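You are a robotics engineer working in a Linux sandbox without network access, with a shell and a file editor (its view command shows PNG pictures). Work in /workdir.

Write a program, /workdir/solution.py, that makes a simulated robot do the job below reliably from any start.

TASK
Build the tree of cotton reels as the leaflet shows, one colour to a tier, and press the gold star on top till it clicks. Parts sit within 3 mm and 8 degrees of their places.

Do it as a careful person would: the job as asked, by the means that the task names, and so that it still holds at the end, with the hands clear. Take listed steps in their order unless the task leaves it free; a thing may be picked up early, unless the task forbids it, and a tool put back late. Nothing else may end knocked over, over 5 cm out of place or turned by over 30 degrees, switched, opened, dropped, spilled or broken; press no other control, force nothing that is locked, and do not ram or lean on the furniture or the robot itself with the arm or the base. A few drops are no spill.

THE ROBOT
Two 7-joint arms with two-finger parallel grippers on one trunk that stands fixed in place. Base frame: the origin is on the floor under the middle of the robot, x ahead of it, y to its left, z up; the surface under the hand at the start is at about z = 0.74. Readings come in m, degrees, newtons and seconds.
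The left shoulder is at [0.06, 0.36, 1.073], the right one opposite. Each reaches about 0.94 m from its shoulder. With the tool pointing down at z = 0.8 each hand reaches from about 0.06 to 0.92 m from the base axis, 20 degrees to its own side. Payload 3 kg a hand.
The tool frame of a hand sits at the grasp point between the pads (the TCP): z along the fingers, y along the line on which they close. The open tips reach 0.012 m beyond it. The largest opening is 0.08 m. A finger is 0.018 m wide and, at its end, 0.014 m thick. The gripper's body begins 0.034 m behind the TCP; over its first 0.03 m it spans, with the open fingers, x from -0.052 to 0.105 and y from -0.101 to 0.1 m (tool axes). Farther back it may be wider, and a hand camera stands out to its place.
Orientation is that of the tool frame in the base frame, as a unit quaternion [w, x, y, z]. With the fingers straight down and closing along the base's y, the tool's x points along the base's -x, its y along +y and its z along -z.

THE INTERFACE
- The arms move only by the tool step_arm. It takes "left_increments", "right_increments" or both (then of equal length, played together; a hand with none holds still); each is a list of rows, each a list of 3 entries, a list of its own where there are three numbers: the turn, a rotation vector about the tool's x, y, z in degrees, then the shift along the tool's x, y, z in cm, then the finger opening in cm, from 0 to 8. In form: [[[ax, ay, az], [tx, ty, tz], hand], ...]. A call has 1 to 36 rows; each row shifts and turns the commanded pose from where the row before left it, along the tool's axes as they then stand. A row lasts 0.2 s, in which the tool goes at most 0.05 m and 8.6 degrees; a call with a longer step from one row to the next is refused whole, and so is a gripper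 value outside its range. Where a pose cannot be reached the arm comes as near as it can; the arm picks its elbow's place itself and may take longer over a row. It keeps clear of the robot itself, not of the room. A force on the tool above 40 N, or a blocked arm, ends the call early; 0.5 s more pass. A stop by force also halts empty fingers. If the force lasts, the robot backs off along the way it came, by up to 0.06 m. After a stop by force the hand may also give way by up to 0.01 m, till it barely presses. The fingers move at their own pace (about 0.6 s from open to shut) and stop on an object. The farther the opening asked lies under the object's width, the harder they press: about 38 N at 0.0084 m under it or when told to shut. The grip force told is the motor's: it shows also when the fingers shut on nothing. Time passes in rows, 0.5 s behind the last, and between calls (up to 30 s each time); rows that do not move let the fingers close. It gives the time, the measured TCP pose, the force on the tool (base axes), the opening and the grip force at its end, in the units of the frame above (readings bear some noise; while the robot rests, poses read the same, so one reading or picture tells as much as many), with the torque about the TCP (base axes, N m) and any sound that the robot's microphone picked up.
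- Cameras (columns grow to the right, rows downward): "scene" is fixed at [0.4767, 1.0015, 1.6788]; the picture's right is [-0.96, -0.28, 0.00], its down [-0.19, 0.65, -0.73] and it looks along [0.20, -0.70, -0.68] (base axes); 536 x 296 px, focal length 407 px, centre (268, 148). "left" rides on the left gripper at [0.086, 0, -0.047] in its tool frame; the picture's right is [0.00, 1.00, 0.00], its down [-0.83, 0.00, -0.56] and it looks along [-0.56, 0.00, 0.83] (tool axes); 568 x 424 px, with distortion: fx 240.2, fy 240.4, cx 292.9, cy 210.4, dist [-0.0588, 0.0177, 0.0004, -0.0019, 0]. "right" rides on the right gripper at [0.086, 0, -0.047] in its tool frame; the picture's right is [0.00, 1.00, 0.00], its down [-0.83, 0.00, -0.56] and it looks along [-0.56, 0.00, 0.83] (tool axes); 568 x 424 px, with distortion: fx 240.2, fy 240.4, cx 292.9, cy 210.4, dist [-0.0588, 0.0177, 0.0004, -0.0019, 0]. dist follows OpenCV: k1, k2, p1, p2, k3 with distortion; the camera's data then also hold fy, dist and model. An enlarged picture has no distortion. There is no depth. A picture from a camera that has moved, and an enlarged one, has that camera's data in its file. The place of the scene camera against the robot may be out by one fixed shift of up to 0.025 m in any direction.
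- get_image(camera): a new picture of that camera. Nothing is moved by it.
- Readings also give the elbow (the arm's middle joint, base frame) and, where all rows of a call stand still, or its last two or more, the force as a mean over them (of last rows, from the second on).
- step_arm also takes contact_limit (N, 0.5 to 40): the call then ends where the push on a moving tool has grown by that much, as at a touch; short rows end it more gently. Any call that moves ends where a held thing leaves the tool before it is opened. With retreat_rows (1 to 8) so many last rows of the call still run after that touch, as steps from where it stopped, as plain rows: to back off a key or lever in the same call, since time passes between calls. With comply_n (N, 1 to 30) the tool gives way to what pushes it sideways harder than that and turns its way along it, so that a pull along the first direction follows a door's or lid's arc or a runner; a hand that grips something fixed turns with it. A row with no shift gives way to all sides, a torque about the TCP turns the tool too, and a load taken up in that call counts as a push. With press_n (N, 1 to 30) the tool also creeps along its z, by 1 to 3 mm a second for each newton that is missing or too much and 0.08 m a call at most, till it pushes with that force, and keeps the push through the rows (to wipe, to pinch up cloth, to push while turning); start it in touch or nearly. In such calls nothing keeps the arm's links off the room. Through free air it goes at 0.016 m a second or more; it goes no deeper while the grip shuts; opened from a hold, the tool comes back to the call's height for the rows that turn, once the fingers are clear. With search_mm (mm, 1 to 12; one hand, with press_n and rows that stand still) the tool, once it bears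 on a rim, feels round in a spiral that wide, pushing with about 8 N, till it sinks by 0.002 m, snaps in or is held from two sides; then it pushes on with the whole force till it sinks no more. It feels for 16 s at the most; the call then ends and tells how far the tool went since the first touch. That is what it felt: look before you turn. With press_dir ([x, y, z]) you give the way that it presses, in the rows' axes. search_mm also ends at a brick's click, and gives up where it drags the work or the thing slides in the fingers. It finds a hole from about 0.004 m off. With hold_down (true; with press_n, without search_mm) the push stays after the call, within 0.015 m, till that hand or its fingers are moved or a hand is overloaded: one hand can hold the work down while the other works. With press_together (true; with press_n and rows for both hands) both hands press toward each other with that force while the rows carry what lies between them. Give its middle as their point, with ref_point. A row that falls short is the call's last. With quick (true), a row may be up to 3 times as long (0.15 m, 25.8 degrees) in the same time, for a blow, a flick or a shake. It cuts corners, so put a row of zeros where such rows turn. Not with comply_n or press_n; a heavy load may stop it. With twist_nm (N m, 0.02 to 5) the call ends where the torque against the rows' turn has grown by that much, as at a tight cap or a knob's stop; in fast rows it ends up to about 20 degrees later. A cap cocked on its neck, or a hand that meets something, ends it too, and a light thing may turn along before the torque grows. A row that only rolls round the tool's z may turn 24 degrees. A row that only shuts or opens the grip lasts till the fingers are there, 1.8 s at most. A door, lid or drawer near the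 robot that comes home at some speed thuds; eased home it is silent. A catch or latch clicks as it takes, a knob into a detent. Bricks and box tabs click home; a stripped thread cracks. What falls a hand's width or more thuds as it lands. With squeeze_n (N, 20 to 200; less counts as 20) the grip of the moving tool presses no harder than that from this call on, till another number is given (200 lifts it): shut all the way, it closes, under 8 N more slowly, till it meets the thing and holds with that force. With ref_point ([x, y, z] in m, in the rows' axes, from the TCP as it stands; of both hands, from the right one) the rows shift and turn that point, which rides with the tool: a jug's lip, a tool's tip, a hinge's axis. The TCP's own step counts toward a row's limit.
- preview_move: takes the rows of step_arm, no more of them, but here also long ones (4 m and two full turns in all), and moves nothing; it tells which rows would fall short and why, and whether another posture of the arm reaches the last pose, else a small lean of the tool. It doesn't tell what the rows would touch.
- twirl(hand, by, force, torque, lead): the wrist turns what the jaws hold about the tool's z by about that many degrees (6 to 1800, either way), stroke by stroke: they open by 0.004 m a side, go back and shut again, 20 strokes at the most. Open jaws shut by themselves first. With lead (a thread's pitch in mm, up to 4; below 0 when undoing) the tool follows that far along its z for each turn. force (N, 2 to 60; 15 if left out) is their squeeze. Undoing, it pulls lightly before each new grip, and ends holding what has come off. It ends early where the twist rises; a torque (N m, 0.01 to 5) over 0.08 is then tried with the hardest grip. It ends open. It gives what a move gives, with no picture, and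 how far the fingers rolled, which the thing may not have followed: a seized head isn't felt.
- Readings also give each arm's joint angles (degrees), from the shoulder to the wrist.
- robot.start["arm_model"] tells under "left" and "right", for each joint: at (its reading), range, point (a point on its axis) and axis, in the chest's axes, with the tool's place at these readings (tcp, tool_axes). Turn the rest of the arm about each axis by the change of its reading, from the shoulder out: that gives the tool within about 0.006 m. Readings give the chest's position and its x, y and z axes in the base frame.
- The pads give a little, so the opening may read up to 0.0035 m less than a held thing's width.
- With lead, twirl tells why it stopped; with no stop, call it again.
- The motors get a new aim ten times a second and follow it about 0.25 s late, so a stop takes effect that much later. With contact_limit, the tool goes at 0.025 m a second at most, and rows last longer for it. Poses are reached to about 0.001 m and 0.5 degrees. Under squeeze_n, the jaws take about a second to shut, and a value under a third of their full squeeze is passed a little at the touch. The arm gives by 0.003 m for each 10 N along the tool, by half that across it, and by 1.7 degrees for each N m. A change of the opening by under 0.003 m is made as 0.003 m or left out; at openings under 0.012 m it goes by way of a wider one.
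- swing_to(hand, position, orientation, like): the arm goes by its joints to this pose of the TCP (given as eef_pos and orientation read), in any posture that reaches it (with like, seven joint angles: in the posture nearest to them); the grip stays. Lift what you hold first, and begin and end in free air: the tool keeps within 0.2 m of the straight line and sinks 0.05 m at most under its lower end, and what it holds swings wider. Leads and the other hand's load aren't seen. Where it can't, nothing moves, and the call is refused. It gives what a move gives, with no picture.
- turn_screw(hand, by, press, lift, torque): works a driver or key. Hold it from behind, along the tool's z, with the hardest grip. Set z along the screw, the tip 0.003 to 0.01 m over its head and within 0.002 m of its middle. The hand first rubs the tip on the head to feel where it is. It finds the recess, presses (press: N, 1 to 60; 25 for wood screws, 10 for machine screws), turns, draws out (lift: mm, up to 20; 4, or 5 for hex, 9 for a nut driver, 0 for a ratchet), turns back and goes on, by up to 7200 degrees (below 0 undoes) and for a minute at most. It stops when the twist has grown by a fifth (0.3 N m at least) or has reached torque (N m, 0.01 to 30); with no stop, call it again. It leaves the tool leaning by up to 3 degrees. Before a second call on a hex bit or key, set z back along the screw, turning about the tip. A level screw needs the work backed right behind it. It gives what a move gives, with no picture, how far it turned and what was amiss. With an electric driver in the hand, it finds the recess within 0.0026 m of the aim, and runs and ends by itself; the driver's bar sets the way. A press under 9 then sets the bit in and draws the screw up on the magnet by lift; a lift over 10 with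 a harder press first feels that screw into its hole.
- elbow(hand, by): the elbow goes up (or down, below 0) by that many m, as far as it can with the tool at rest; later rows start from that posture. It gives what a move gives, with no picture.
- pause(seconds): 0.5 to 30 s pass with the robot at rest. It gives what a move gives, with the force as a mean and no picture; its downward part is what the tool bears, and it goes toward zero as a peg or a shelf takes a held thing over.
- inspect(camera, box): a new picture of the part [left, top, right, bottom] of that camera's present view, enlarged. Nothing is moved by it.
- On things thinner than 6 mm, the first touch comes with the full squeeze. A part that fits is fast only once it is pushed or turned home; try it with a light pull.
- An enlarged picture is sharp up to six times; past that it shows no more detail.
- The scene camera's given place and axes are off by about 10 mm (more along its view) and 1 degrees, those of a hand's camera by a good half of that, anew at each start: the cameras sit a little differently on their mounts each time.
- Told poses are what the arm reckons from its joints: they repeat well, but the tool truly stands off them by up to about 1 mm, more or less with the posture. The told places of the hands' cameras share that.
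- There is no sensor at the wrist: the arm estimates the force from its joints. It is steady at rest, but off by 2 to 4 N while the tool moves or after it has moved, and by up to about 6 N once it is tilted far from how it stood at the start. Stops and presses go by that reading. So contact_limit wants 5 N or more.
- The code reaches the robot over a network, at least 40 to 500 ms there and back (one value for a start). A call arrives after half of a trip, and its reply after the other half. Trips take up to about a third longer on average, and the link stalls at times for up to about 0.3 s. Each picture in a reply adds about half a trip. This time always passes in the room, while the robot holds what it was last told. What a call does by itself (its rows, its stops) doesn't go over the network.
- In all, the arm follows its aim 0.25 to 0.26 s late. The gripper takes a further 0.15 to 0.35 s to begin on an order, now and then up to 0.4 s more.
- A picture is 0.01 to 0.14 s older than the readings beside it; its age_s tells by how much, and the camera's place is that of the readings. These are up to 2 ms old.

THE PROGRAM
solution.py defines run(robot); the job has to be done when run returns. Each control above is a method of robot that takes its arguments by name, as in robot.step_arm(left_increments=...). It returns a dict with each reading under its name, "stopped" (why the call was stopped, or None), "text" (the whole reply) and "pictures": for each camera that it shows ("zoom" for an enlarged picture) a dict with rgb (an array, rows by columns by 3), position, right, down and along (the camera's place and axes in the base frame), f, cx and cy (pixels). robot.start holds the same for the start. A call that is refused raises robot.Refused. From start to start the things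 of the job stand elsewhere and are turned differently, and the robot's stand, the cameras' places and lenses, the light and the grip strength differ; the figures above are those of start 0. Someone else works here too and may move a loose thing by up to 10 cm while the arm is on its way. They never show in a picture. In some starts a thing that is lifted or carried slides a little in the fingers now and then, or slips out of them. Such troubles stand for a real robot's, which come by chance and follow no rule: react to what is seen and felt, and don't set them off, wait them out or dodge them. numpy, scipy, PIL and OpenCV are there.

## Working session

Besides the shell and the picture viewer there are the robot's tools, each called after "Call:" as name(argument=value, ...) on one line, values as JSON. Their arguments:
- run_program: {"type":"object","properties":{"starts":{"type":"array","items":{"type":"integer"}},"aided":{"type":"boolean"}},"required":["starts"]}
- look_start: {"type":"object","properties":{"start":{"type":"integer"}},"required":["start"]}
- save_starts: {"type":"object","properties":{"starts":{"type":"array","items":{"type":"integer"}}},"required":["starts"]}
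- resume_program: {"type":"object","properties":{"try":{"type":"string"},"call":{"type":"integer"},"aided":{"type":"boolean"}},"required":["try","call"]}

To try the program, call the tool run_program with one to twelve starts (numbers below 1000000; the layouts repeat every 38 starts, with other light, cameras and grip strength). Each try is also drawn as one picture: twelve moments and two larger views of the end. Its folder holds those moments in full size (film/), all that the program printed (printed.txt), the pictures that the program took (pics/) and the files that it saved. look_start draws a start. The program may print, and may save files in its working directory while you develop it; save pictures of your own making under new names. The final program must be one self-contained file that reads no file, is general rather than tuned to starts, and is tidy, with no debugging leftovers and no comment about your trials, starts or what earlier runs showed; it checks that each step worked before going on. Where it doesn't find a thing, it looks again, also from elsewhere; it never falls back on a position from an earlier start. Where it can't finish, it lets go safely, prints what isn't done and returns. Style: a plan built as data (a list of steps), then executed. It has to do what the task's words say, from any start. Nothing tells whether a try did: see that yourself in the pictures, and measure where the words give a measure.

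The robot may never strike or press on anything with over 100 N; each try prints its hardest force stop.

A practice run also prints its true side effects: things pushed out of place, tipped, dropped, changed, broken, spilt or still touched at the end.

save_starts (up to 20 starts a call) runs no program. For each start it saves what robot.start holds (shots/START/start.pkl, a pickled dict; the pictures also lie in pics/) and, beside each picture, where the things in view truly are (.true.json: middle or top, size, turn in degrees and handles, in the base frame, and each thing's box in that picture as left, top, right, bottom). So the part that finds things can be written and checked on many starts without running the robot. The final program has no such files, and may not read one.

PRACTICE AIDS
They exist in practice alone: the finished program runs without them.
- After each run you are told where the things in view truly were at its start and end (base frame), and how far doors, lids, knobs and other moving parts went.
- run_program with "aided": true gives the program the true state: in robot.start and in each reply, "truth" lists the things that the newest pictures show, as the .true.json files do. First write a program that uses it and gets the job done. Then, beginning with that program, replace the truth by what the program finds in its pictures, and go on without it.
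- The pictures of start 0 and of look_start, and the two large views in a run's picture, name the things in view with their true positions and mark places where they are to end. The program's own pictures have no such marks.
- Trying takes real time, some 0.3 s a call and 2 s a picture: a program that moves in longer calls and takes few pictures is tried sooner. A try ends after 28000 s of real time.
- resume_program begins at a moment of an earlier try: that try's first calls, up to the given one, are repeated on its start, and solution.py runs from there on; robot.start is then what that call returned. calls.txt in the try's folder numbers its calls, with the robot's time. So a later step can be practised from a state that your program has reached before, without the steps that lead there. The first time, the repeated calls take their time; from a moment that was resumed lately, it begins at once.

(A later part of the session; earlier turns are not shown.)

Call:
run_program(starts=[14,15,16,17,18,19,21,23,24,25,26,51])

```text
start 14: the program ran to its end; ended at 1009 s after 710 calls; force stops 0; side effects: none; picture: runs/017_start14/film.png
truly, at the start (base frame, m): tree base middle [0.747, 0.12, 0.779], turned -90.0 degrees; green cotton reel middle [0.592, 0.41, 0.762], turned -57.0 degrees; green cotton reel middle [0.619, 0.337, 0.762], turned -34.0 degrees; green cotton reel middle [0.599, 0.273, 0.762], turned 25.0 degrees; green cotton reel middle [0.657, 0.398, 0.762], turned 55.0 degrees; green cotton reel middle [0.718, 0.333, 0.762], turned 90.0 degrees; green cotton reel middle [0.663, 0.273, 0.762], turned 136.0 degrees; green cotton reel middle [0.73, 0.395, 0.762], turned 170.0 degrees; large round tier middle [0.849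, 0.315, 0.772], turned -70.0 degrees; red cotton reel middle [0.614, -0.149, 0.762], turned -95.0 degrees; red cotton reel middle [0.603, -0.087, 0.762], turned -85.0 degrees; red cotton reel middle [0.617, -0.026, 0.762], turned -58.0 degrees; red cotton reel middle [0.681, -0.18, 0.762], turned -29.0 degrees; red cotton reel middle [0.676, -0.113, 0.762], turned 24.0 degrees; small round tier middle [0.863, -0.038, 0.772], turned -76.0 degrees; white cotton reel middle [0.752, -0.086, 0.762], turned 113.0 degrees
truly, at the end (base frame, m): tree base middle [0.746, 0.12, 0.779], turned -91.0 degrees; green cotton reel middle [0.67, 0.121, 0.784], turned -86.0 degrees; green cotton reel middle [0.764, 0.193, 0.784], turned -50.0 degrees; green cotton reel middle [0.763, 0.046, 0.784], turned -21.0 degrees; green cotton reel middle [0.699, 0.061, 0.784], turned 41.0 degrees; green cotton reel middle [0.814, 0.087, 0.784], turned 15.0 degrees; green cotton reel middle [0.815, 0.152, 0.784], turned 134.0 degrees; green cotton reel middle [0.7, 0.179, 0.784], turned 154.0 degrees; large round tier middle [0.746, 0.12, 0.839], turned -92.0 degrees; red cotton reel middle [0.727, 0.067, 0.837], turned -32.0 degrees; red cotton reel middle [0.73, 0.173, 0.837], turned -89.0 degrees; red cotton reel middle [0.792, 0.151, 0.837], turned -102.0 degrees; red cotton reel middle [0.69, 0.121, 0.837], turned -42.0 degrees; red cotton reel middle [0.79, 0.085, 0.837], turned 12.0 degrees; small round tier middle [0.746, 0.12, 0.891], turned -92.0 degrees; white cotton reel middle [0.764, 0.15, 0.889], turned 54.0 degrees
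Trouble: the small tier does not line up with the base
calls 710 cpu 59.749776744

start 15: the program ran to its end; ended at 1051 s after 738 calls; force stops 0; side effects: none; picture: runs/017_start15/film.png
truly, at the start (base frame, m): tree base middle [0.747, 0.12, 0.779], turned -90.0 degrees; green cotton reel middle [0.623, 0.394, 0.762], turned -70.0 degrees; green cotton reel middle [0.614, 0.341, 0.762], turned 4.0 degrees; green cotton reel middle [0.612, 0.176, 0.762], turned 60.0 degrees; green cotton reel middle [0.684, 0.415, 0.762], turned 49.0 degrees; green cotton reel middle [0.598, 0.243, 0.762], turned 107.0 degrees; green cotton reel middle [0.731, 0.328, 0.762], turned 118.0 degrees; green cotton reel middle [0.745, 0.398, 0.762], turned 169.0 degrees; large round tier middle [0.871, 0.319, 0.772], turned -72.0 degrees; red cotton reel middle [0.598, -0.155, 0.762], turned -148.0 degrees; red cotton reel middle [0.587, -0.099, 0.762], turned -81.0 degrees; red cotton reel middle [0.619, -0.025, 0.762], turned -49.0 degrees; red cotton reel middle [0.656, -0.19, 0.762], turned -12.0 degrees; red cotton reel middle [0.645, -0.098, 0.762], turned 70.0 degrees; small round tier middle [0.857, -0.037, 0.772], turned -92.0 degrees; white cotton reel middle [0.761, -0.03, 0.762], turned 82.0 degrees
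truly, at the end (base frame, m): tree base middle [0.744, 0.121, 0.779], turned -90.0 degrees; green cotton reel middle [0.696, 0.062, 0.784], turned -85.0 degrees; green cotton reel middle [0.696, 0.181, 0.784], turned 46.0 degrees; green cotton reel middle [0.812, 0.088, 0.784], turned 43.0 degrees; green cotton reel middle [0.668, 0.122, 0.784], turned 20.0 degrees; green cotton reel middle [0.76, 0.047, 0.784], turned 92.0 degrees; green cotton reel middle [0.812, 0.154, 0.784], turned 116.0 degrees; green cotton reel middle [0.76, 0.195, 0.784], turned 153.0 degrees; large round tier middle [0.744, 0.121, 0.839], turned -91.0 degrees; red cotton reel middle [0.725, 0.068, 0.837], turned -77.0 degrees; red cotton reel middle [0.727, 0.175, 0.837], turned -73.0 degrees; red cotton reel middle [0.789, 0.153, 0.837], turned -49.0 degrees; red cotton reel middle [0.687, 0.122, 0.837], turned -30.0 degrees; red cotton reel middle [0.788, 0.088, 0.837], turned 24.0 degrees; small round tier middle [0.744, 0.121, 0.891], turned -91.0 degrees; white cotton reel middle [0.762, 0.152, 0.889], turned 94.0 degrees
Trouble: the green reel has slipped out of the fingers
Trouble: the large tier has slipped out of the fingers
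calls 738 cpu 65.509265701

start 16: the program ran to its end; ended at 1005 s after 629 calls; force stops 0; side effects: none; picture: runs/017_start16/film.png
truly, at the start (base frame, m): tree base middle [0.747, 0.12, 0.779], turned -90.0 degrees; green cotton reel middle [0.601, 0.416, 0.762], turned -55.0 degrees; green cotton reel middle [0.621, 0.332, 0.762], turned -22.0 degrees; green cotton reel middle [0.609, 0.152, 0.762], turned 9.0 degrees; green cotton reel middle [0.687, 0.397, 0.762], turned 67.0 degrees; green cotton reel middle [0.682, 0.338, 0.762], turned 82.0 degrees; green cotton reel middle [0.689, 0.273, 0.762], turned 145.0 degrees; green cotton reel middle [0.76, 0.411, 0.762], turned 164.0 degrees; large round tier middle [0.841, 0.312, 0.772], turned -90.0 degrees; red cotton reel middle [0.603, -0.154, 0.762], turned -100.0 degrees; red cotton reel middle [0.607, -0.102, 0.762], turned -93.0 degrees; red cotton reel middle [0.607, 0.041, 0.762], turned -18.0 degrees; red cotton reel middle [0.668, -0.151, 0.762], turned -13.0 degrees; red cotton reel middle [0.668, -0.092, 0.762], turned 38.0 degrees; small round tier middle [0.865, -0.035, 0.772], turned -70.0 degrees; white cotton reel middle [0.734, -0.097, 0.762], turned 101.0 degrees
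truly, at the end (base frame, m): tree base middle [0.745, 0.122, 0.779], turned -90.0 degrees; green cotton reel middle [0.669, 0.122, 0.784], turned -83.0 degrees; green cotton reel middle [0.761, 0.196, 0.784], turned -20.0 degrees; green cotton reel middle [0.813, 0.089, 0.784], turned -6.0 degrees; green cotton reel middle [0.697, 0.181, 0.784], turned 51.0 degrees; green cotton reel middle [0.761, 0.048, 0.784], turned 23.0 degrees; green cotton reel middle [0.813, 0.154, 0.784], turned 100.0 degrees; green cotton reel middle [0.697, 0.063, 0.784], turned 148.0 degrees; large round tier middle [0.745, 0.121, 0.839], turned -90.0 degrees; red cotton reel middle [0.688, 0.122, 0.837], turned -58.0 degrees; red cotton reel middle [0.727, 0.068, 0.837], turned -7.0 degrees; red cotton reel middle [0.79, 0.154, 0.837], turned -61.0 degrees; red cotton reel middle [0.727, 0.175, 0.837], turned -3.0 degrees; red cotton reel middle [0.789, 0.089, 0.837], turned 37.0 degrees; small round tier middle [0.745, 0.122, 0.891], turned -90.0 degrees; white cotton reel middle [0.762, 0.091, 0.889], turned 100.0 degrees
calls 629 cpu 54.711232199

start 17: the program ran to its end; ended at 1241 s after 857 calls; force stops 0; side effects: none; picture: runs/017_start17/film.png
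truly, at the start (base frame, m): tree base middle [0.747, 0.12, 0.779], turned -90.0 degrees; green cotton reel middle [0.588, 0.403, 0.762], turned -47.0 degrees; green cotton reel middle [0.602, 0.345, 0.762], turned -21.0 degrees; green cotton reel middle [0.74, 0.268, 0.762], turned -9.0 degrees; green cotton reel middle [0.65, 0.404, 0.762], turned 54.0 degrees; green cotton reel middle [0.605, 0.259, 0.762], turned 82.0 degrees; green cotton reel middle [0.684, 0.322, 0.762], turned 145.0 degrees; green cotton reel middle [0.709, 0.394, 0.762], turned 153.0 degrees; large round tier middle [0.866, 0.316, 0.772], turned -78.0 degrees; red cotton reel middle [0.625, -0.196, 0.762], turned -130.0 degrees; red cotton reel middle [0.606, -0.092, 0.762], turned -66.0 degrees; red cotton reel middle [0.597, 0.029, 0.762], turned -51.0 degrees; red cotton reel middle [0.681, -0.155, 0.762], turned -3.0 degrees; red cotton reel middle [0.68, -0.088, 0.762], turned 30.0 degrees; small round tier middle [0.883, -0.034, 0.772], turned -73.0 degrees; white cotton reel middle [0.755, -0.038, 0.762], turned 105.0 degrees
truly, at the end (base frame, m): tree base middle [0.745, 0.12, 0.779], turned -91.0 degrees; green cotton reel middle [0.669, 0.122, 0.784], turned -120.0 degrees; green cotton reel middle [0.698, 0.18, 0.784], turned 38.0 degrees; green cotton reel middle [0.813, 0.152, 0.784], turned -10.0 degrees; green cotton reel middle [0.696, 0.062, 0.784], turned 39.0 degrees; green cotton reel middle [0.761, 0.046, 0.784], turned 66.0 degrees; green cotton reel middle [0.812, 0.086, 0.784], turned 86.0 degrees; green cotton reel middle [0.762, 0.194, 0.784], turned 137.0 degrees; large round tier middle [0.745, 0.12, 0.839], turned -91.0 degrees; red cotton reel middle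 [0.688, 0.121, 0.837], turned -146.0 degrees; red cotton reel middle [0.728, 0.174, 0.837], turned -68.0 degrees; red cotton reel middle [0.79, 0.152, 0.837], turned -66.0 degrees; red cotton reel middle [0.726, 0.067, 0.837], turned 13.0 degrees; red cotton reel middle [0.789, 0.087, 0.837], turned 100.0 degrees; small round tier middle [0.744, 0.12, 0.891], turned -91.0 degrees; white cotton reel middle [0.761, 0.089, 0.889], turned 105.0 degrees
Trouble: the red reel has slipped out of the fingers
Trouble: the white reel has slipped out of the fingers
Trouble: the right hand's move ended early: stopped in row 12 (right hand): the held thing left the tool; the commanded pose is now the measured one
Trouble: the star has slipped out of the fingers
calls 857 cpu 104.711836587

start 18: the program ran to its end; ended at 907 s after 614 calls; force stops 0; side effects: none; picture: runs/017_start18/film.png
truly, at the start (base frame, m): tree base middle [0.747, 0.12, 0.779], turned -90.0 degrees; green cotton reel middle [0.593, 0.415, 0.762], turned -50.0 degrees; green cotton reel middle [0.612, 0.341, 0.762], turned -37.0 degrees; green cotton reel middle [0.61, 0.248, 0.762], turned 12.0 degrees; green cotton reel middle [0.683, 0.39, 0.762], turned 38.0 degrees; green cotton reel middle [0.691, 0.326, 0.762], turned 95.0 degrees; green cotton reel middle [0.716, 0.259, 0.762], turned 135.0 degrees; green cotton reel middle [0.742, 0.377, 0.762], turned 177.0 degrees; large round tier middle [0.848, 0.331, 0.772], turned -71.0 degrees; red cotton reel middle [0.596, -0.202, 0.762], turned -112.0 degrees; red cotton reel middle [0.626, -0.135, 0.762], turned -91.0 degrees; red cotton reel middle [0.61, -0.063, 0.762], turned -48.0 degrees; red cotton reel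 middle [0.676, -0.166, 0.762], turned -8.0 degrees; red cotton reel middle [0.742, -0.04, 0.762], turned -5.0 degrees; small round tier middle [0.865, -0.035, 0.772], turned -70.0 degrees; white cotton reel middle [0.715, -0.09, 0.762], turned 82.0 degrees
truly, at the end (base frame, m): tree base middle [0.744, 0.122, 0.779], turned -90.0 degrees; green cotton reel middle [0.668, 0.123, 0.784], turned -80.0 degrees; green cotton reel middle [0.696, 0.181, 0.784], turned -37.0 degrees; green cotton reel middle [0.812, 0.089, 0.784], turned 13.0 degrees; green cotton reel middle [0.695, 0.062, 0.784], turned 23.0 degrees; green cotton reel middle [0.76, 0.048, 0.784], turned 37.0 degrees; green cotton reel middle [0.812, 0.154, 0.784], turned 164.0 degrees; green cotton reel middle [0.761, 0.196, 0.784], turned 165.0 degrees; large round tier middle [0.744, 0.122, 0.839], turned -90.0 degrees; red cotton reel middle [0.687, 0.122, 0.837], turned -67.0 degrees; red cotton reel middle [0.726, 0.175, 0.837], turned -61.0 degrees; red cotton reel middle [0.788, 0.089, 0.837], turned -48.0 degrees; red cotton reel middle [0.726, 0.069, 0.837], turned 9.0 degrees; red cotton reel middle [0.789, 0.155, 0.837], turned -5.0 degrees; small round tier middle [0.744, 0.122, 0.891], turned -89.0 degrees; white cotton reel middle [0.761, 0.154, 0.889], turned 23.0 degrees
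calls 614 cpu 52.98043668

start 19: the program ran to its end; ended at 1058 s after 626 calls; force stops 0; side effects: none; picture: runs/017_start19/film.png
truly, at the start (base frame, m): tree base middle [0.747, 0.12, 0.779], turned -90.0 degrees; green cotton reel middle [0.613, 0.394, 0.762], turned -39.0 degrees; green cotton reel middle [0.601, 0.328, 0.762], turned 8.0 degrees; green cotton reel middle [0.611, 0.259, 0.762], turned 28.0 degrees; green cotton reel middle [0.682, 0.415, 0.762], turned 62.0 degrees; green cotton reel middle [0.69, 0.34, 0.762], turned 86.0 degrees; green cotton reel middle [0.607, 0.145, 0.762], turned 118.0 degrees; green cotton reel middle [0.739, 0.412, 0.762], turned 178.0 degrees; large round tier middle [0.849, 0.315, 0.772], turned -70.0 degrees; red cotton reel middle [0.597, -0.202, 0.762], turned -86.0 degrees; red cotton reel middle [0.616, -0.144, 0.762], turned -109.0 degrees; red cotton reel middle [0.609, -0.002, 0.762], turned -3.0 degrees; red cotton reel middle [0.617, -0.076, 0.762], turned 7.0 degrees; red cotton reel middle [0.679, -0.083, 0.762], turned 27.0 degrees; small round tier middle [0.865, -0.044, 0.772], turned -83.0 degrees; white cotton reel middle [0.743, -0.055, 0.762], turned 115.0 degrees
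truly, at the end (base frame, m): tree base middle [0.744, 0.122, 0.779], turned -90.0 degrees; green cotton reel middle [0.697, 0.181, 0.784], turned -55.0 degrees; green cotton reel middle [0.761, 0.196, 0.784], turned 38.0 degrees; green cotton reel middle [0.812, 0.089, 0.784], turned 28.0 degrees; green cotton reel middle [0.668, 0.123, 0.784], turned 32.0 degrees; green cotton reel middle [0.76, 0.048, 0.784], turned 40.0 degrees; green cotton reel middle [0.812, 0.154, 0.784], turned 118.0 degrees; green cotton reel middle [0.696, 0.063, 0.784], turned 178.0 degrees; large round tier middle [0.744, 0.122, 0.839], turned -91.0 degrees; red cotton reel middle [0.688, 0.122, 0.837], turned -41.0 degrees; red cotton reel middle [0.726, 0.069, 0.837], turned -108.0 degrees; red cotton reel middle [0.789, 0.154, 0.837], turned 69.0 degrees; red cotton reel middle [0.727, 0.175, 0.837], turned 20.0 degrees; red cotton reel middle [0.788, 0.089, 0.837], turned 11.0 degrees; small round tier middle [0.744, 0.122, 0.891], turned -91.0 degrees; white cotton reel middle [0.761, 0.091, 0.889], turned 116.0 degrees
calls 626 cpu 57.493495764

start 21: the program ran to its end; ended at 1281 s after 749 calls; force stops 0; side effects: none; picture: runs/017_start21/film.png
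truly, at the start (base frame, m): tree base middle [0.747, 0.12, 0.779], turned -90.0 degrees; green cotton reel middle [0.596, 0.412, 0.762], turned -57.0 degrees; green cotton reel middle [0.626, 0.346, 0.762], turned 8.0 degrees; green cotton reel middle [0.607, 0.198, 0.762], turned 49.0 degrees; green cotton reel middle [0.687, 0.421, 0.762], turned 59.0 degrees; green cotton reel middle [0.684, 0.33, 0.762], turned 89.0 degrees; green cotton reel middle [0.65, 0.279, 0.762], turned 110.0 degrees; green cotton reel middle [0.738, 0.341, 0.762], turned 145.0 degrees; large round tier middle [0.871, 0.339, 0.772], turned -68.0 degrees; red cotton reel middle [0.623, -0.165, 0.762], turned -137.0 degrees; red cotton reel middle [0.603, -0.106, 0.762], turned -88.0 degrees; red cotton reel middle [0.598, 0.018, 0.762], turned -70.0 degrees; red cotton reel middle [0.689, -0.189, 0.762], turned 6.0 degrees; red cotton reel middle [0.68, -0.088, 0.762], turned 3.0 degrees; small round tier middle [0.881, -0.032, 0.772], turned -82.0 degrees; white cotton reel middle [0.62, -0.057, 0.762], turned 84.0 degrees
truly, at the end (base frame, m): tree base middle [0.746, 0.12, 0.779], turned -90.0 degrees; green cotton reel middle [0.67, 0.121, 0.784], turned -87.0 degrees; green cotton reel middle [0.698, 0.18, 0.784], turned 7.0 degrees; green cotton reel middle [0.814, 0.087, 0.784], turned 50.0 degrees; green cotton reel middle [0.698, 0.062, 0.784], turned 0.0 degrees; green cotton reel middle [0.762, 0.046, 0.784], turned 104.0 degrees; green cotton reel middle [0.814, 0.153, 0.784], turned 168.0 degrees; green cotton reel middle [0.763, 0.194, 0.784], turned 130.0 degrees; large round tier middle [0.745, 0.12, 0.839], turned -90.0 degrees; red cotton reel middle [0.689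, 0.12, 0.837], turned -106.0 degrees; red cotton reel middle [0.791, 0.088, 0.837], turned -57.0 degrees; red cotton reel middle [0.79, 0.153, 0.837], turned -70.0 degrees; red cotton reel middle [0.728, 0.174, 0.837], turned 21.0 degrees; red cotton reel middle [0.728, 0.066, 0.837], turned 3.0 degrees; small round tier middle [0.746, 0.121, 0.891], turned -90.0 degrees; white cotton reel middle [0.763, 0.151, 0.889], turned 158.0 degrees
Trouble: the red reel is no longer where it was
Trouble: the small tier has slipped out of the fingers
Trouble: the white reel has slipped out of the fingers
calls 749 cpu 73.742193482

start 23: the program ran to its end; ended at 775 s after 457 calls; force stops 0; side effects: tree shelf small is still touched; picture: runs/017_start23/film.png
truly, at the start (base frame, m): tree base middle [0.747, 0.12, 0.779], turned -90.0 degrees; green cotton reel middle [0.618, 0.408, 0.762], turned -59.0 degrees; green cotton reel middle [0.606, 0.342, 0.762], turned -16.0 degrees; green cotton reel middle [0.622, 0.283, 0.762], turned -15.0 degrees; green cotton reel middle [0.684, 0.4, 0.762], turned 49.0 degrees; green cotton reel middle [0.588, 0.227, 0.762], turned 79.0 degrees; green cotton reel middle [0.694, 0.264, 0.762], turned 126.0 degrees; green cotton reel middle [0.698, 0.333, 0.762], turned 167.0 degrees; large round tier middle [0.857, 0.325, 0.772], turned -78.0 degrees; red cotton reel middle [0.599, -0.156, 0.762], turned -116.0 degrees; red cotton reel middle [0.623, -0.086, 0.762], turned -87.0 degrees; red cotton reel middle [0.599, 0.036, 0.762], turned -73.0 degrees; red cotton reel middle [0.661, -0.17, 0.762], turned -3.0 degrees; red cotton reel middle [0.738, -0.032, 0.762], turned -6.0 degrees; small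 round tier middle [0.865, -0.035, 0.772], turned -70.0 degrees; white cotton reel middle [0.711, -0.094, 0.762], turned 114.0 degrees
truly, at the end (base frame, m): tree base middle [0.744, 0.121, 0.779], turned -91.0 degrees; green cotton reel middle [0.668, 0.122, 0.784], turned -135.0 degrees; green cotton reel middle [0.697, 0.181, 0.784], turned -61.0 degrees; green cotton reel middle [0.76, 0.047, 0.784], turned 0.0 degrees; green cotton reel middle [0.696, 0.063, 0.784], turned 35.0 degrees; green cotton reel middle [0.812, 0.088, 0.784], turned 108.0 degrees; green cotton reel middle [0.812, 0.153, 0.784], turned 81.0 degrees; green cotton reel middle [0.762, 0.195, 0.784], turned 91.0 degrees; large round tier middle [0.744, 0.121, 0.839], turned -92.0 degrees; red cotton reel middle [0.687, 0.123, 0.837], turned -72.0 degrees; red cotton reel middle [0.729, 0.175, 0.837], turned -56.0 degrees; red cotton reel middle [0.79, 0.152, 0.837], turned -90.0 degrees; red cotton reel middle [0.725, 0.068, 0.837], turned 12.0 degrees; red cotton reel middle [0.788, 0.087, 0.837], turned 7.0 degrees; small round tier middle [0.413, -0.49, 1.042], turned -84.0 degrees; white cotton reel middle [0.711, -0.094, 0.762], turned 114.0 degrees
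Trouble: the small tier cannot be put there as it sits in the fingers
Trouble: there is no place to put the small tier down
Trouble: there is no place to put the small tier down
Trouble: there is no place to put the small tier down
Trouble: there is no place to put the small tier down
Trouble: there is no place to put the small tier down
Trouble: there is no place to put the small tier down
Trouble: there is no place to put the small tier down
Trouble: there is no place to put the small tier down
Trouble: there is no place to put the small tier down
Not done: put the small tier on the post of the large tier; line the small tier up with the base; put white reel 1 on the small tier; put white reel 2 on the small tier; put white reel 3 on the small tier; see that the small tier has all its reels; put the star on the post of the small tier; press the star till it clicks; take the hands clear
calls 457 cpu 45.421537621

start 24: the program ran to its end; ended at 936 s after 641 calls; force stops 0; side effects: none; picture: runs/017_start24/film.png
truly, at the start (base frame, m): tree base middle [0.747, 0.12, 0.779], turned -90.0 degrees; green cotton reel middle [0.599, 0.403, 0.762], turned -65.0 degrees; green cotton reel middle [0.619, 0.336, 0.762], turned -19.0 degrees; green cotton reel middle [0.62, 0.267, 0.762], turned 10.0 degrees; green cotton reel middle [0.688, 0.415, 0.762], turned 56.0 degrees; green cotton reel middle [0.715, 0.339, 0.762], turned 98.0 degrees; green cotton reel middle [0.72, 0.282, 0.762], turned 118.0 degrees; green cotton reel middle [0.745, 0.398, 0.762], turned 169.0 degrees; large round tier middle [0.864, 0.33, 0.772], turned -73.0 degrees; red cotton reel middle [0.591, -0.167, 0.762], turned -114.0 degrees; red cotton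 reel middle [0.601, -0.1, 0.762], turned -79.0 degrees; red cotton reel middle [0.596, 0.013, 0.762], turned -45.0 degrees; red cotton reel middle [0.663, -0.189, 0.762], turned -13.0 degrees; red cotton reel middle [0.667, -0.129, 0.762], turned 29.0 degrees; small round tier middle [0.853, -0.038, 0.772], turned -96.0 degrees; white cotton reel middle [0.738, -0.063, 0.762], turned 97.0 degrees
truly, at the end (base frame, m): tree base middle [0.744, 0.12, 0.779], turned -89.0 degrees; green cotton reel middle [0.668, 0.12, 0.784], turned -139.0 degrees; green cotton reel middle [0.759, 0.195, 0.784], turned -4.0 degrees; green cotton reel middle [0.812, 0.089, 0.784], turned 9.0 degrees; green cotton reel middle [0.697, 0.06, 0.784], turned 42.0 degrees; green cotton reel middle [0.761, 0.047, 0.784], turned 54.0 degrees; green cotton reel middle [0.812, 0.154, 0.784], turned 75.0 degrees; green cotton reel middle [0.695, 0.179, 0.784], turned 155.0 degrees; large round tier middle [0.744, 0.12, 0.839], turned -89.0 degrees; red cotton reel middle [0.687, 0.119, 0.837], turned -70.0 degrees; red cotton reel middle [0.725, 0.173, 0.837], turned -34.0 degrees; red cotton reel middle [0.788, 0.154, 0.837], turned -60.0 degrees; red cotton reel middle [0.727, 0.066, 0.837], turned 1.0 degrees; red cotton reel middle [0.789, 0.088, 0.837], turned 29.0 degrees; small round tier middle [0.744, 0.12, 0.891], turned -89.0 degrees; white cotton reel middle [0.762, 0.089, 0.889], turned 96.0 degrees
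calls 641 cpu 59.2749422

start 25: the program ran to its end; ended at 1312 s after 786 calls; force stops 0; side effects: none; picture: runs/017_start25/film.png
truly, at the start (base frame, m): tree base middle [0.747, 0.12, 0.779], turned -90.0 degrees; green cotton reel middle [0.619, 0.403, 0.762], turned -61.0 degrees; green cotton reel middle [0.604, 0.33, 0.762], turned -23.0 degrees; green cotton reel middle [0.603, 0.218, 0.762], turned 34.0 degrees; green cotton reel middle [0.685, 0.421, 0.762], turned 56.0 degrees; green cotton reel middle [0.684, 0.349, 0.762], turned 105.0 degrees; green cotton reel middle [0.676, 0.27, 0.762], turned 124.0 degrees; green cotton reel middle [0.742, 0.396, 0.762], turned -179.0 degrees; large round tier middle [0.849, 0.315, 0.772], turned -70.0 degrees; red cotton reel middle [0.627, -0.18, 0.762], turned -96.0 degrees; red cotton reel middle [0.613, -0.099, 0.762], turned -78.0 degrees; red cotton reel middle [0.61, 0.007, 0.762], turned -42.0 degrees; red cotton reel middle [0.682, -0.19, 0.762], turned 22.0 degrees; red cotton reel middle [0.684, -0.103, 0.762], turned 25.0 degrees; small round tier middle [0.889, -0.037, 0.772], turned -72.0 degrees; white cotton reel middle [0.752, -0.022, 0.762], turned 94.0 degrees
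truly, at the end (base frame, m): tree base middle [0.743, 0.122, 0.779], turned -90.0 degrees; green cotton reel middle [0.695, 0.062, 0.784], turned -57.0 degrees; green cotton reel middle [0.695, 0.181, 0.784], turned -54.0 degrees; green cotton reel middle [0.811, 0.09, 0.784], turned 35.0 degrees; green cotton reel middle [0.667, 0.122, 0.784], turned 70.0 degrees; green cotton reel middle [0.76, 0.048, 0.784], turned 59.0 degrees; green cotton reel middle [0.811, 0.155, 0.784], turned 111.0 degrees; green cotton reel middle [0.759, 0.196, 0.784], turned 165.0 degrees; large round tier middle [0.743, 0.122, 0.839], turned -89.0 degrees; red cotton reel middle [0.686, 0.121, 0.837], turned -111.0 degrees; red cotton reel middle [0.724, 0.175, 0.837], turned -80.0 degrees; red cotton reel middle [0.787, 0.156, 0.837], turned -55.0 degrees; red cotton reel middle [0.727, 0.068, 0.837], turned 36.0 degrees; red cotton reel middle [0.788, 0.091, 0.837], turned 26.0 degrees; small round tier middle [0.743, 0.122, 0.891], turned -90.0 degrees; white cotton reel middle [0.76, 0.092, 0.889], turned 110.0 degrees
Trouble: the green reel has slipped out of the fingers
Trouble: the left hand's move ended early: stopped in row 6 (left hand): the held thing left the tool; the commanded pose is now the measured one
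Trouble: the white reel has slipped out of the fingers
calls 786 cpu 90.522006445

start 26: the program ran to its end; ended at 836 s after 594 calls; force stops 0; side effects: none; picture: runs/017_start26/film.png
truly, at the start (base frame, m): tree base middle [0.747, 0.12, 0.779], turned -90.0 degrees; green cotton reel middle [0.596, 0.409, 0.762], turned -59.0 degrees; green cotton reel middle [0.614, 0.333, 0.762], turned -11.0 degrees; green cotton reel middle [0.611, 0.131, 0.762], turned 22.0 degrees; green cotton reel middle [0.687, 0.398, 0.762], turned 54.0 degrees; green cotton reel middle [0.721, 0.328, 0.762], turned 109.0 degrees; green cotton reel middle [0.685, 0.265, 0.762], turned 95.0 degrees; green cotton reel middle [0.745, 0.398, 0.762], turned 169.0 degrees; large round tier middle [0.854, 0.318, 0.772], turned -75.0 degrees; red cotton reel middle [0.605, -0.155, 0.762], turned -130.0 degrees; red cotton reel middle [0.617, -0.091, 0.762], turned -86.0 degrees; red cotton reel middle [0.6, -0.009, 0.762], turned -44.0 degrees; red cotton reel middle [0.683, -0.189, 0.762], turned 8.0 degrees; red cotton reel middle [0.685, -0.085, 0.762], turned 54.0 degrees; small round tier middle [0.865, -0.035, 0.772], turned -70.0 degrees; white cotton reel middle [0.751, -0.027, 0.762], turned 76.0 degrees
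truly, at the end (base frame, m): tree base middle [0.744, 0.12, 0.779], turned -90.0 degrees; green cotton reel middle [0.668, 0.121, 0.784], turned -105.0 degrees; green cotton reel middle [0.761, 0.194, 0.784], turned -12.0 degrees; green cotton reel middle [0.812, 0.088, 0.784], turned 8.0 degrees; green cotton reel middle [0.696, 0.18, 0.784], turned 41.0 degrees; green cotton reel middle [0.76, 0.046, 0.784], turned 93.0 degrees; green cotton reel middle [0.812, 0.153, 0.784], turned 81.0 degrees; green cotton reel middle [0.696, 0.061, 0.784], turned 154.0 degrees; large round tier middle [0.744, 0.121, 0.839], turned -90.0 degrees; red cotton reel middle [0.726, 0.067, 0.837], turned -129.0 degrees; red cotton reel middle [0.726, 0.174, 0.837], turned -55.0 degrees; red cotton reel middle [0.789, 0.153, 0.837], turned -45.0 degrees; red cotton reel middle [0.688, 0.121, 0.837], turned -6.0 degrees; red cotton reel middle [0.789, 0.088, 0.837], turned 55.0 degrees; small round tier middle [0.744, 0.12, 0.891], turned -89.0 degrees; white cotton reel middle [0.762, 0.09, 0.889], turned 75.0 degrees
calls 594 cpu 52.327949238

start 51: the program ran to its end; ended at 1400 s after 721 calls; force stops 0; side effects: none; picture: runs/017_start51/film.png
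truly, at the start (base frame, m): tree base middle [0.747, 0.12, 0.779], turned -90.0 degrees; green cotton reel middle [0.589, 0.421, 0.762], turned -52.0 degrees; green cotton reel middle [0.6, 0.344, 0.762], turned -26.0 degrees; green cotton reel middle [0.584, 0.227, 0.762], turned 20.0 degrees; green cotton reel middle [0.69, 0.414, 0.762], turned 59.0 degrees; green cotton reel middle [0.695, 0.334, 0.762], turned 118.0 degrees; green cotton reel middle [0.619, 0.283, 0.762], turned 112.0 degrees; green cotton reel middle [0.745, 0.398, 0.762], turned 169.0 degrees; large round tier middle [0.856, 0.321, 0.772], turned -75.0 degrees; red cotton reel middle [0.611, -0.173, 0.762], turned -125.0 degrees; red cotton reel middle [0.593, -0.101, 0.762], turned -50.0 degrees; red cotton reel middle [0.612, -0.037, 0.762], turned -50.0 degrees; red cotton reel middle [0.674, -0.164, 0.762], turned 12.0 degrees; red cotton reel middle [0.679, -0.101, 0.762], turned 24.0 degrees; small round tier middle [0.879, -0.039, 0.772], turned -86.0 degrees; white cotton reel middle [0.745, -0.027, 0.762], turned 93.0 degrees
truly, at the end (base frame, m): tree base middle [0.745, 0.121, 0.779], turned -90.0 degrees; green cotton reel middle [0.669, 0.121, 0.784], turned -68.0 degrees; green cotton reel middle [0.697, 0.18, 0.784], turned -13.0 degrees; green cotton reel middle [0.813, 0.088, 0.784], turned -42.0 degrees; green cotton reel middle [0.698, 0.062, 0.784], turned 59.0 degrees; green cotton reel middle [0.813, 0.154, 0.784], turned 72.0 degrees; green cotton reel middle [0.762, 0.047, 0.784], turned 141.0 degrees; green cotton reel middle [0.762, 0.195, 0.784], turned 154.0 degrees; large round tier middle [0.745, 0.121, 0.839], turned -89.0 degrees; red cotton reel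 middle [0.689, 0.12, 0.837], turned -82.0 degrees; red cotton reel middle [0.727, 0.174, 0.837], turned -52.0 degrees; red cotton reel middle [0.789, 0.154, 0.837], turned -7.0 degrees; red cotton reel middle [0.728, 0.067, 0.837], turned 27.0 degrees; red cotton reel middle [0.791, 0.089, 0.837], turned 23.0 degrees; small round tier middle [0.745, 0.121, 0.891], turned -90.0 degrees; white cotton reel middle [0.763, 0.09, 0.889], turned -10.0 degrees
Trouble: the fingers have not closed on the star
Trouble: the star is out of reach
Trouble: the star is out of reach
Trouble: the star is out of reach
Trouble: the star is out of reach
Trouble: the star is out of reach
Trouble: the star is out of reach
Trouble: the star is out of reach
Trouble: the star is out of reach
Trouble: the star is out of reach
Not done: put the star on the post of the small tier; press the star till it clicks; take the hands clear
calls 721 cpu 72.88344193
```

```bash
cd /workdir && f=runs/017_start23/trace.txt; n=$(grep -n "Trouble" $f | head -1 | cut -d: -f1); sed -n "$((n-32)),$((n+3))p" $f | cut -c1-300
```

```text
   #417 t705.4 l rows 19  -> [0.4205, 0.4905, 1.0529] F[-0.5, 1.1, -1.2] w0.0422 q[-7, -28, -12, 149, -7, 59, -15] 
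   #418 t706.5 swing_to left [0.4198, 0.4901, 1.0529] q[-2.8, -29.2, -16.3, 149.5, -9.3, 59.1, -12.1] 
   #419 t711.1 r rows 19  -> [0.865, -0.0344, 0.8389] F[0.3, -2.0, -0.3] w0.0377 q[28, 69, -9, 54, 7, 30, 6] 
   #421 t0.0 inspect {'camera': 'right', 'box': [114, 0, 462, 263]}
 look_at(right <small tier [ 0.8651 -0.035   0.7397] y19.9 l0.0>) = Fit([ 0.8644 -0.0328  0.74  ] y19.7 l0.1 s0.80)  [0.1s]
   #422 t714.5 r rows 3  -> [0.8642, -0.0325, 0.8404] F[1.0, -3.1, -0.3] w0.0377 q[28, 68, -9, 54, 7, 30, 7] 
   #423 t717.5 r rows 11 {'contact_limit': 10.0} -> [0.865, -0.0321, 0.7852] F[-0.2, -2.5, 0.6] w0.0377 q[27, 77, -9, 46, 6, 30, 7] 
   #424 t719.2 r rows 2  -> [0.8649, -0.032, 0.785] F[-0.6, -2.2, 0.3] w0.0200 q[27, 77, -9, 46, 6, 30, 7] 
   #426 t0.0 inspect {'camera': 'right', 'box': [39, 109, 525, 424]}
 look_at(right <small tier [ 0.8644 -0.0328  0.74  ] y19.7 l0.1>) = Fit([ 0.8641 -0.0313  0.7403] y19.7 l0.2 s0.71)  [0.1s]
 pick() = None <small tier [0.0217 0.0009 0.0392] y174.6 l151.9> [0.3s]
 sight() = St([0.7842 0.1168 0.9349] y-5.5 t28.1)  [0.3s]
   #427 t726.8 r rows 22  -> [0.7836, 0.1173, 0.9369] F[-0.9, -4.0, -0.7] w0.0200 q[47, 66, -25, 45, 4, 50, 44] 
   #429 t0.0 inspect {'camera': 'right', 'box': [128, 71, 454, 424]}
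 check_grip(right) = None scores [0.56, 0.63, 0.59, 0.02, 0.6, 0.58, 0.55, 0.54, 0.62, 0.66, 0.17, 0.05, 0.58, 0.63, 0.13, 0.08] held <small tier [0.0207 0.001  0.0396] y174.9 l151.6> [1.5s]
   #431 t0.0 inspect {'camera': 'right', 'box': [60, 0, 516, 162]}
 follow_disc(<large tier [0.7435 0.1237 0.8071] y-2.1 l0.0>) = True Fit([0.7435 0.1237 0.8067] y-2.1 l0.1 s0.92) [0.1s]
 take_aim(right <large tier [0.7435 0.1237 0.8071] y-2.1 l0.0> -1) = St([0.7428 0.1228 0.9047] y-5.2 t28.4)  [2.0s]
   #432 t733.9 r rows 5  -> [0.7422, 0.123, 0.9365] F[0.2, -2.6, -0.7] w0.0200 q[55, 56, -27, 65, 2, 42, 47] 
   #433 t735.3 r rows 3 {'contact_limit': 10.0} -> [0.7425, 0.1234, 0.9225] F[-0.9, -2.5, -1.1] w0.0200 q[54, 57, -27, 64, 2, 41, 48] 
   #434 t736.3 r rows 1  -> [0.7424, 0.1235, 0.9229] F[-0.8, -2.5, -1.0] w0.0200 q[54, 57, -27, 64, 2, 41, 48] 
   #435 t737.4 r rows 1  -> [0.7431, 0.1224, 0.9226] F[-0.4, -1.9, -1.2] w0.0200 q[54, 57, -26, 65, 2, 41, 48] 
   #436 t738.4 r rows 1  -> [0.743, 0.1225, 0.9226] F[-0.4, -1.9, -1.1] w0.0200 q[54, 57, -26, 65, 2, 41, 48] 
   #437 t739.5 r rows 1  -> [0.7416, 0.123, 0.9227] F[-0.2, -1.8, 0.4] w0.0200 q[55, 57, -27, 65, 2, 41, 48] 
   #438 t741.4 r rows 8 {'contact_limit': 7.0} -> [0.7418, 0.1235, 0.9158] F[-2.0, -2.1, 0.5] w0.0200 q[54, 58, -26, 65, 2, 40, 48] ["stopped in row 6 (right hand): the force on the tool changed by as much as was asked; the commanded pose now lies on the row's line, as far along as t"]
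   #439 t742.6 r rows 1  -> [0.742, 0.1227, 0.9342] F[-1.6, -3.7, 0.2] w0.0200 q[54, 56, -26, 65, 1, 42, 47] 
 sight() = St([0.7338 0.0232 0.9217] y-5.2 t28.4)  [0.4s]
   #440 t745.9 r rows 10  -> [0.7335, 0.023, 0.9218] F[-0.6, -2.9, -1.1] w0.0200 q[54, 44, -28, 90, 0, 28, 42] 
   #442 t0.0 inspect {'camera': 'right', 'box': [129, 78, 452, 424]}
 check_grip(right) = None scores [0.52, 0.56, 0.56, 0.08, 0.5, 0.5, 0.46, 0.44, 0.57, 0.58, 0.09, 0.08, 0.59, 0.6, 0.12, 0.09] held <small tier [0.0224 0.0007 0.0402] y173.9 l148.1> [1.8s]
   #444 t0.0 inspect {'camera': 'right', 'box': [318, 0, 568, 233]}
 follow_disc(<large tier [0.7439 0.1234 0.8071] y-2.0 l0.0>) = True Fit([0.7439 0.1234 0.807 ] y-2.0 l0.2 s0.84) [0.3s]
Trouble: the small tier cannot be put there as it sits in the fingers
   #445 t752.7 r rows 1  -> [0.7334, 0.0233, 0.924] F[-0.4, -2.4, -0.2] w0.0200 q[54, 44, -28, 90, 0, 28, 42] 
Trouble: there is no place to put the small tier down
   #446 t753.7 r rows 1  -> [0.7335, 0.0233, 0.9242] F[-0.5, -2.4, -0.2] w0.0200 q[54, 44, -28, 90, 0, 28, 42] 
```

```bash
cd /workdir && f=runs/017_start51/trace.txt; n=$(grep -n "Trouble" $f | head -1 | cut -d: -f1); sed -n "$((n-12)),$((n+20))p" $f | grep -v follow_disc| cut -c1-300
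```

```text
   #597 t0.0 inspect {'camera': 'right', 'box': [84, 0, 504, 306]}
 find_parts: <star [ 0.893 -0.056  0.74 ] y-25 s0.98>
 has_gone <star [ 0.9272 -0.1489  0.7398] y-23.9 l0.0> True 0.00
 relay(Goal([0.7446 0.1229 0.9128] y0.3 l0.0)) = Carry(inf None None None -> None)  [0.0s]
 choose_carry(star Goal([0.7446 0.1229 0.9128] y0.3 l0.0)) = Carry(1.64 right <star [ 0.8933 -0.0557  0.74  ] y-24.8 l0.0> St([ 0.8823 -0.0532  0.7881] y167.2 t-42.0) w0.057 o0.075 -> Goal([ 0.8369 -0.0763  0.74  ] y-24.8 l0.0 DRAG))  [0.8s]
   #598 t1177.0 r rows 24  -> [0.882, -0.0526, 0.8329] F[0.0, -0.1, 0.9] w0.0754 q[28, 72, -11, 50, -33, 28, -115] 
   #600 t0.0 inspect {'camera': 'right', 'box': [210, 198, 372, 364]}
 look_at(right <star [ 0.8933 -0.0557  0.74  ] y-24.8 l0.0>) = Fit([ 0.8921 -0.0567  0.7408] y-24.8 l0.0 s0.88)  [0.1s]
   #601 t1181.1 r rows 3  -> [0.8811, -0.0534, 0.8328] F[-0.5, -0.6, -0.6] w0.0754 q[28, 72, -12, 51, -33, 28, -114] 
   #602 t1182.4 r rows 1  -> [0.8809, -0.0544, 0.8328] F[-0.3, -0.6, -1.0] w0.0754 q[28, 71, -12, 52, -33, 28, -114] 
   #603 t1185.3 r rows 9 {'contact_limit': 10.0} -> [0.8811, -0.0546, 0.7896] F[-1.1, -0.6, 0.1] w0.0754 q[27, 79, -12, 44, -32, 28, -114] 
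   #604 t1187.3 r rows 2  -> [0.8808, -0.0551, 0.7901] F[-0.5, -1.0, 0.1] w0.0115 q[27, 78, -12, 45, -33, 28, -113] 
Trouble: the fingers have not closed on the star
   #605 t1188.6 r rows 1  -> [0.8809, -0.0548, 0.7915] F[-0.7, -1.6, 0.0] w0.0115 q[27, 78, -12, 45, -33, 28, -113] 
   #606 t1190.2 r rows 2  -> [0.8809, -0.0549, 0.7913] F[-0.7, -1.6, 0.2] w0.0214 q[27, 78, -12, 45, -33, 28, -113] 
   #607 t1191.7 r rows 2  -> [0.8807, -0.0544, 0.8375] F[0.1, -0.9, -0.5] w0.0214 q[29, 71, -14, 53, -30, 27, -115] 
   #608 t1198.0 r rows 25  -> [0.4186, -0.4895, 1.0537] F[0.4, 0.0, -1.5] w0.0214 q[16, -34, -34, 149, -21, 62, -3] 
   #609 t1199.4 swing_to right [0.42, -0.4899, 1.0538] q[15.0, -33.4, -32.8, 148.9, -19.9, 61.5, -3.4] 
   #610 t1203.6 l rows 15  -> [0.7364, 0.1248, 1.0178] F[0.3, -0.7, -0.3] w0.0186 q[16, 49, 7, 50, -5, 96, 2] 
   #612 t0.0 inspect {'camera': 'left', 'box': [146, 45, 441, 329]}
   #613 t1208.2 l rows 3  -> [0.7365, 0.1247, 1.0179] F[0.4, -0.7, 0.2] w0.0186 q[16, 49, 7, 50, -5, 96, 2] 
   #615 t0.0 inspect {'camera': 'left', 'box': [146, 45, 441, 329]}
   #616 t1214.4 l rows 10  -> [0.8151, -0.0187, 0.8729] F[-0.1, 0.2, -0.5] w0.0186 q[23, 66, 8, 49, -8, 51, 3] 
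   #618 t0.0 inspect {'camera': 'left', 'box': [75, 0, 507, 298]}
 find_parts: <star [ 0.906 -0.063  0.74 ] y-102 s0.88>
```

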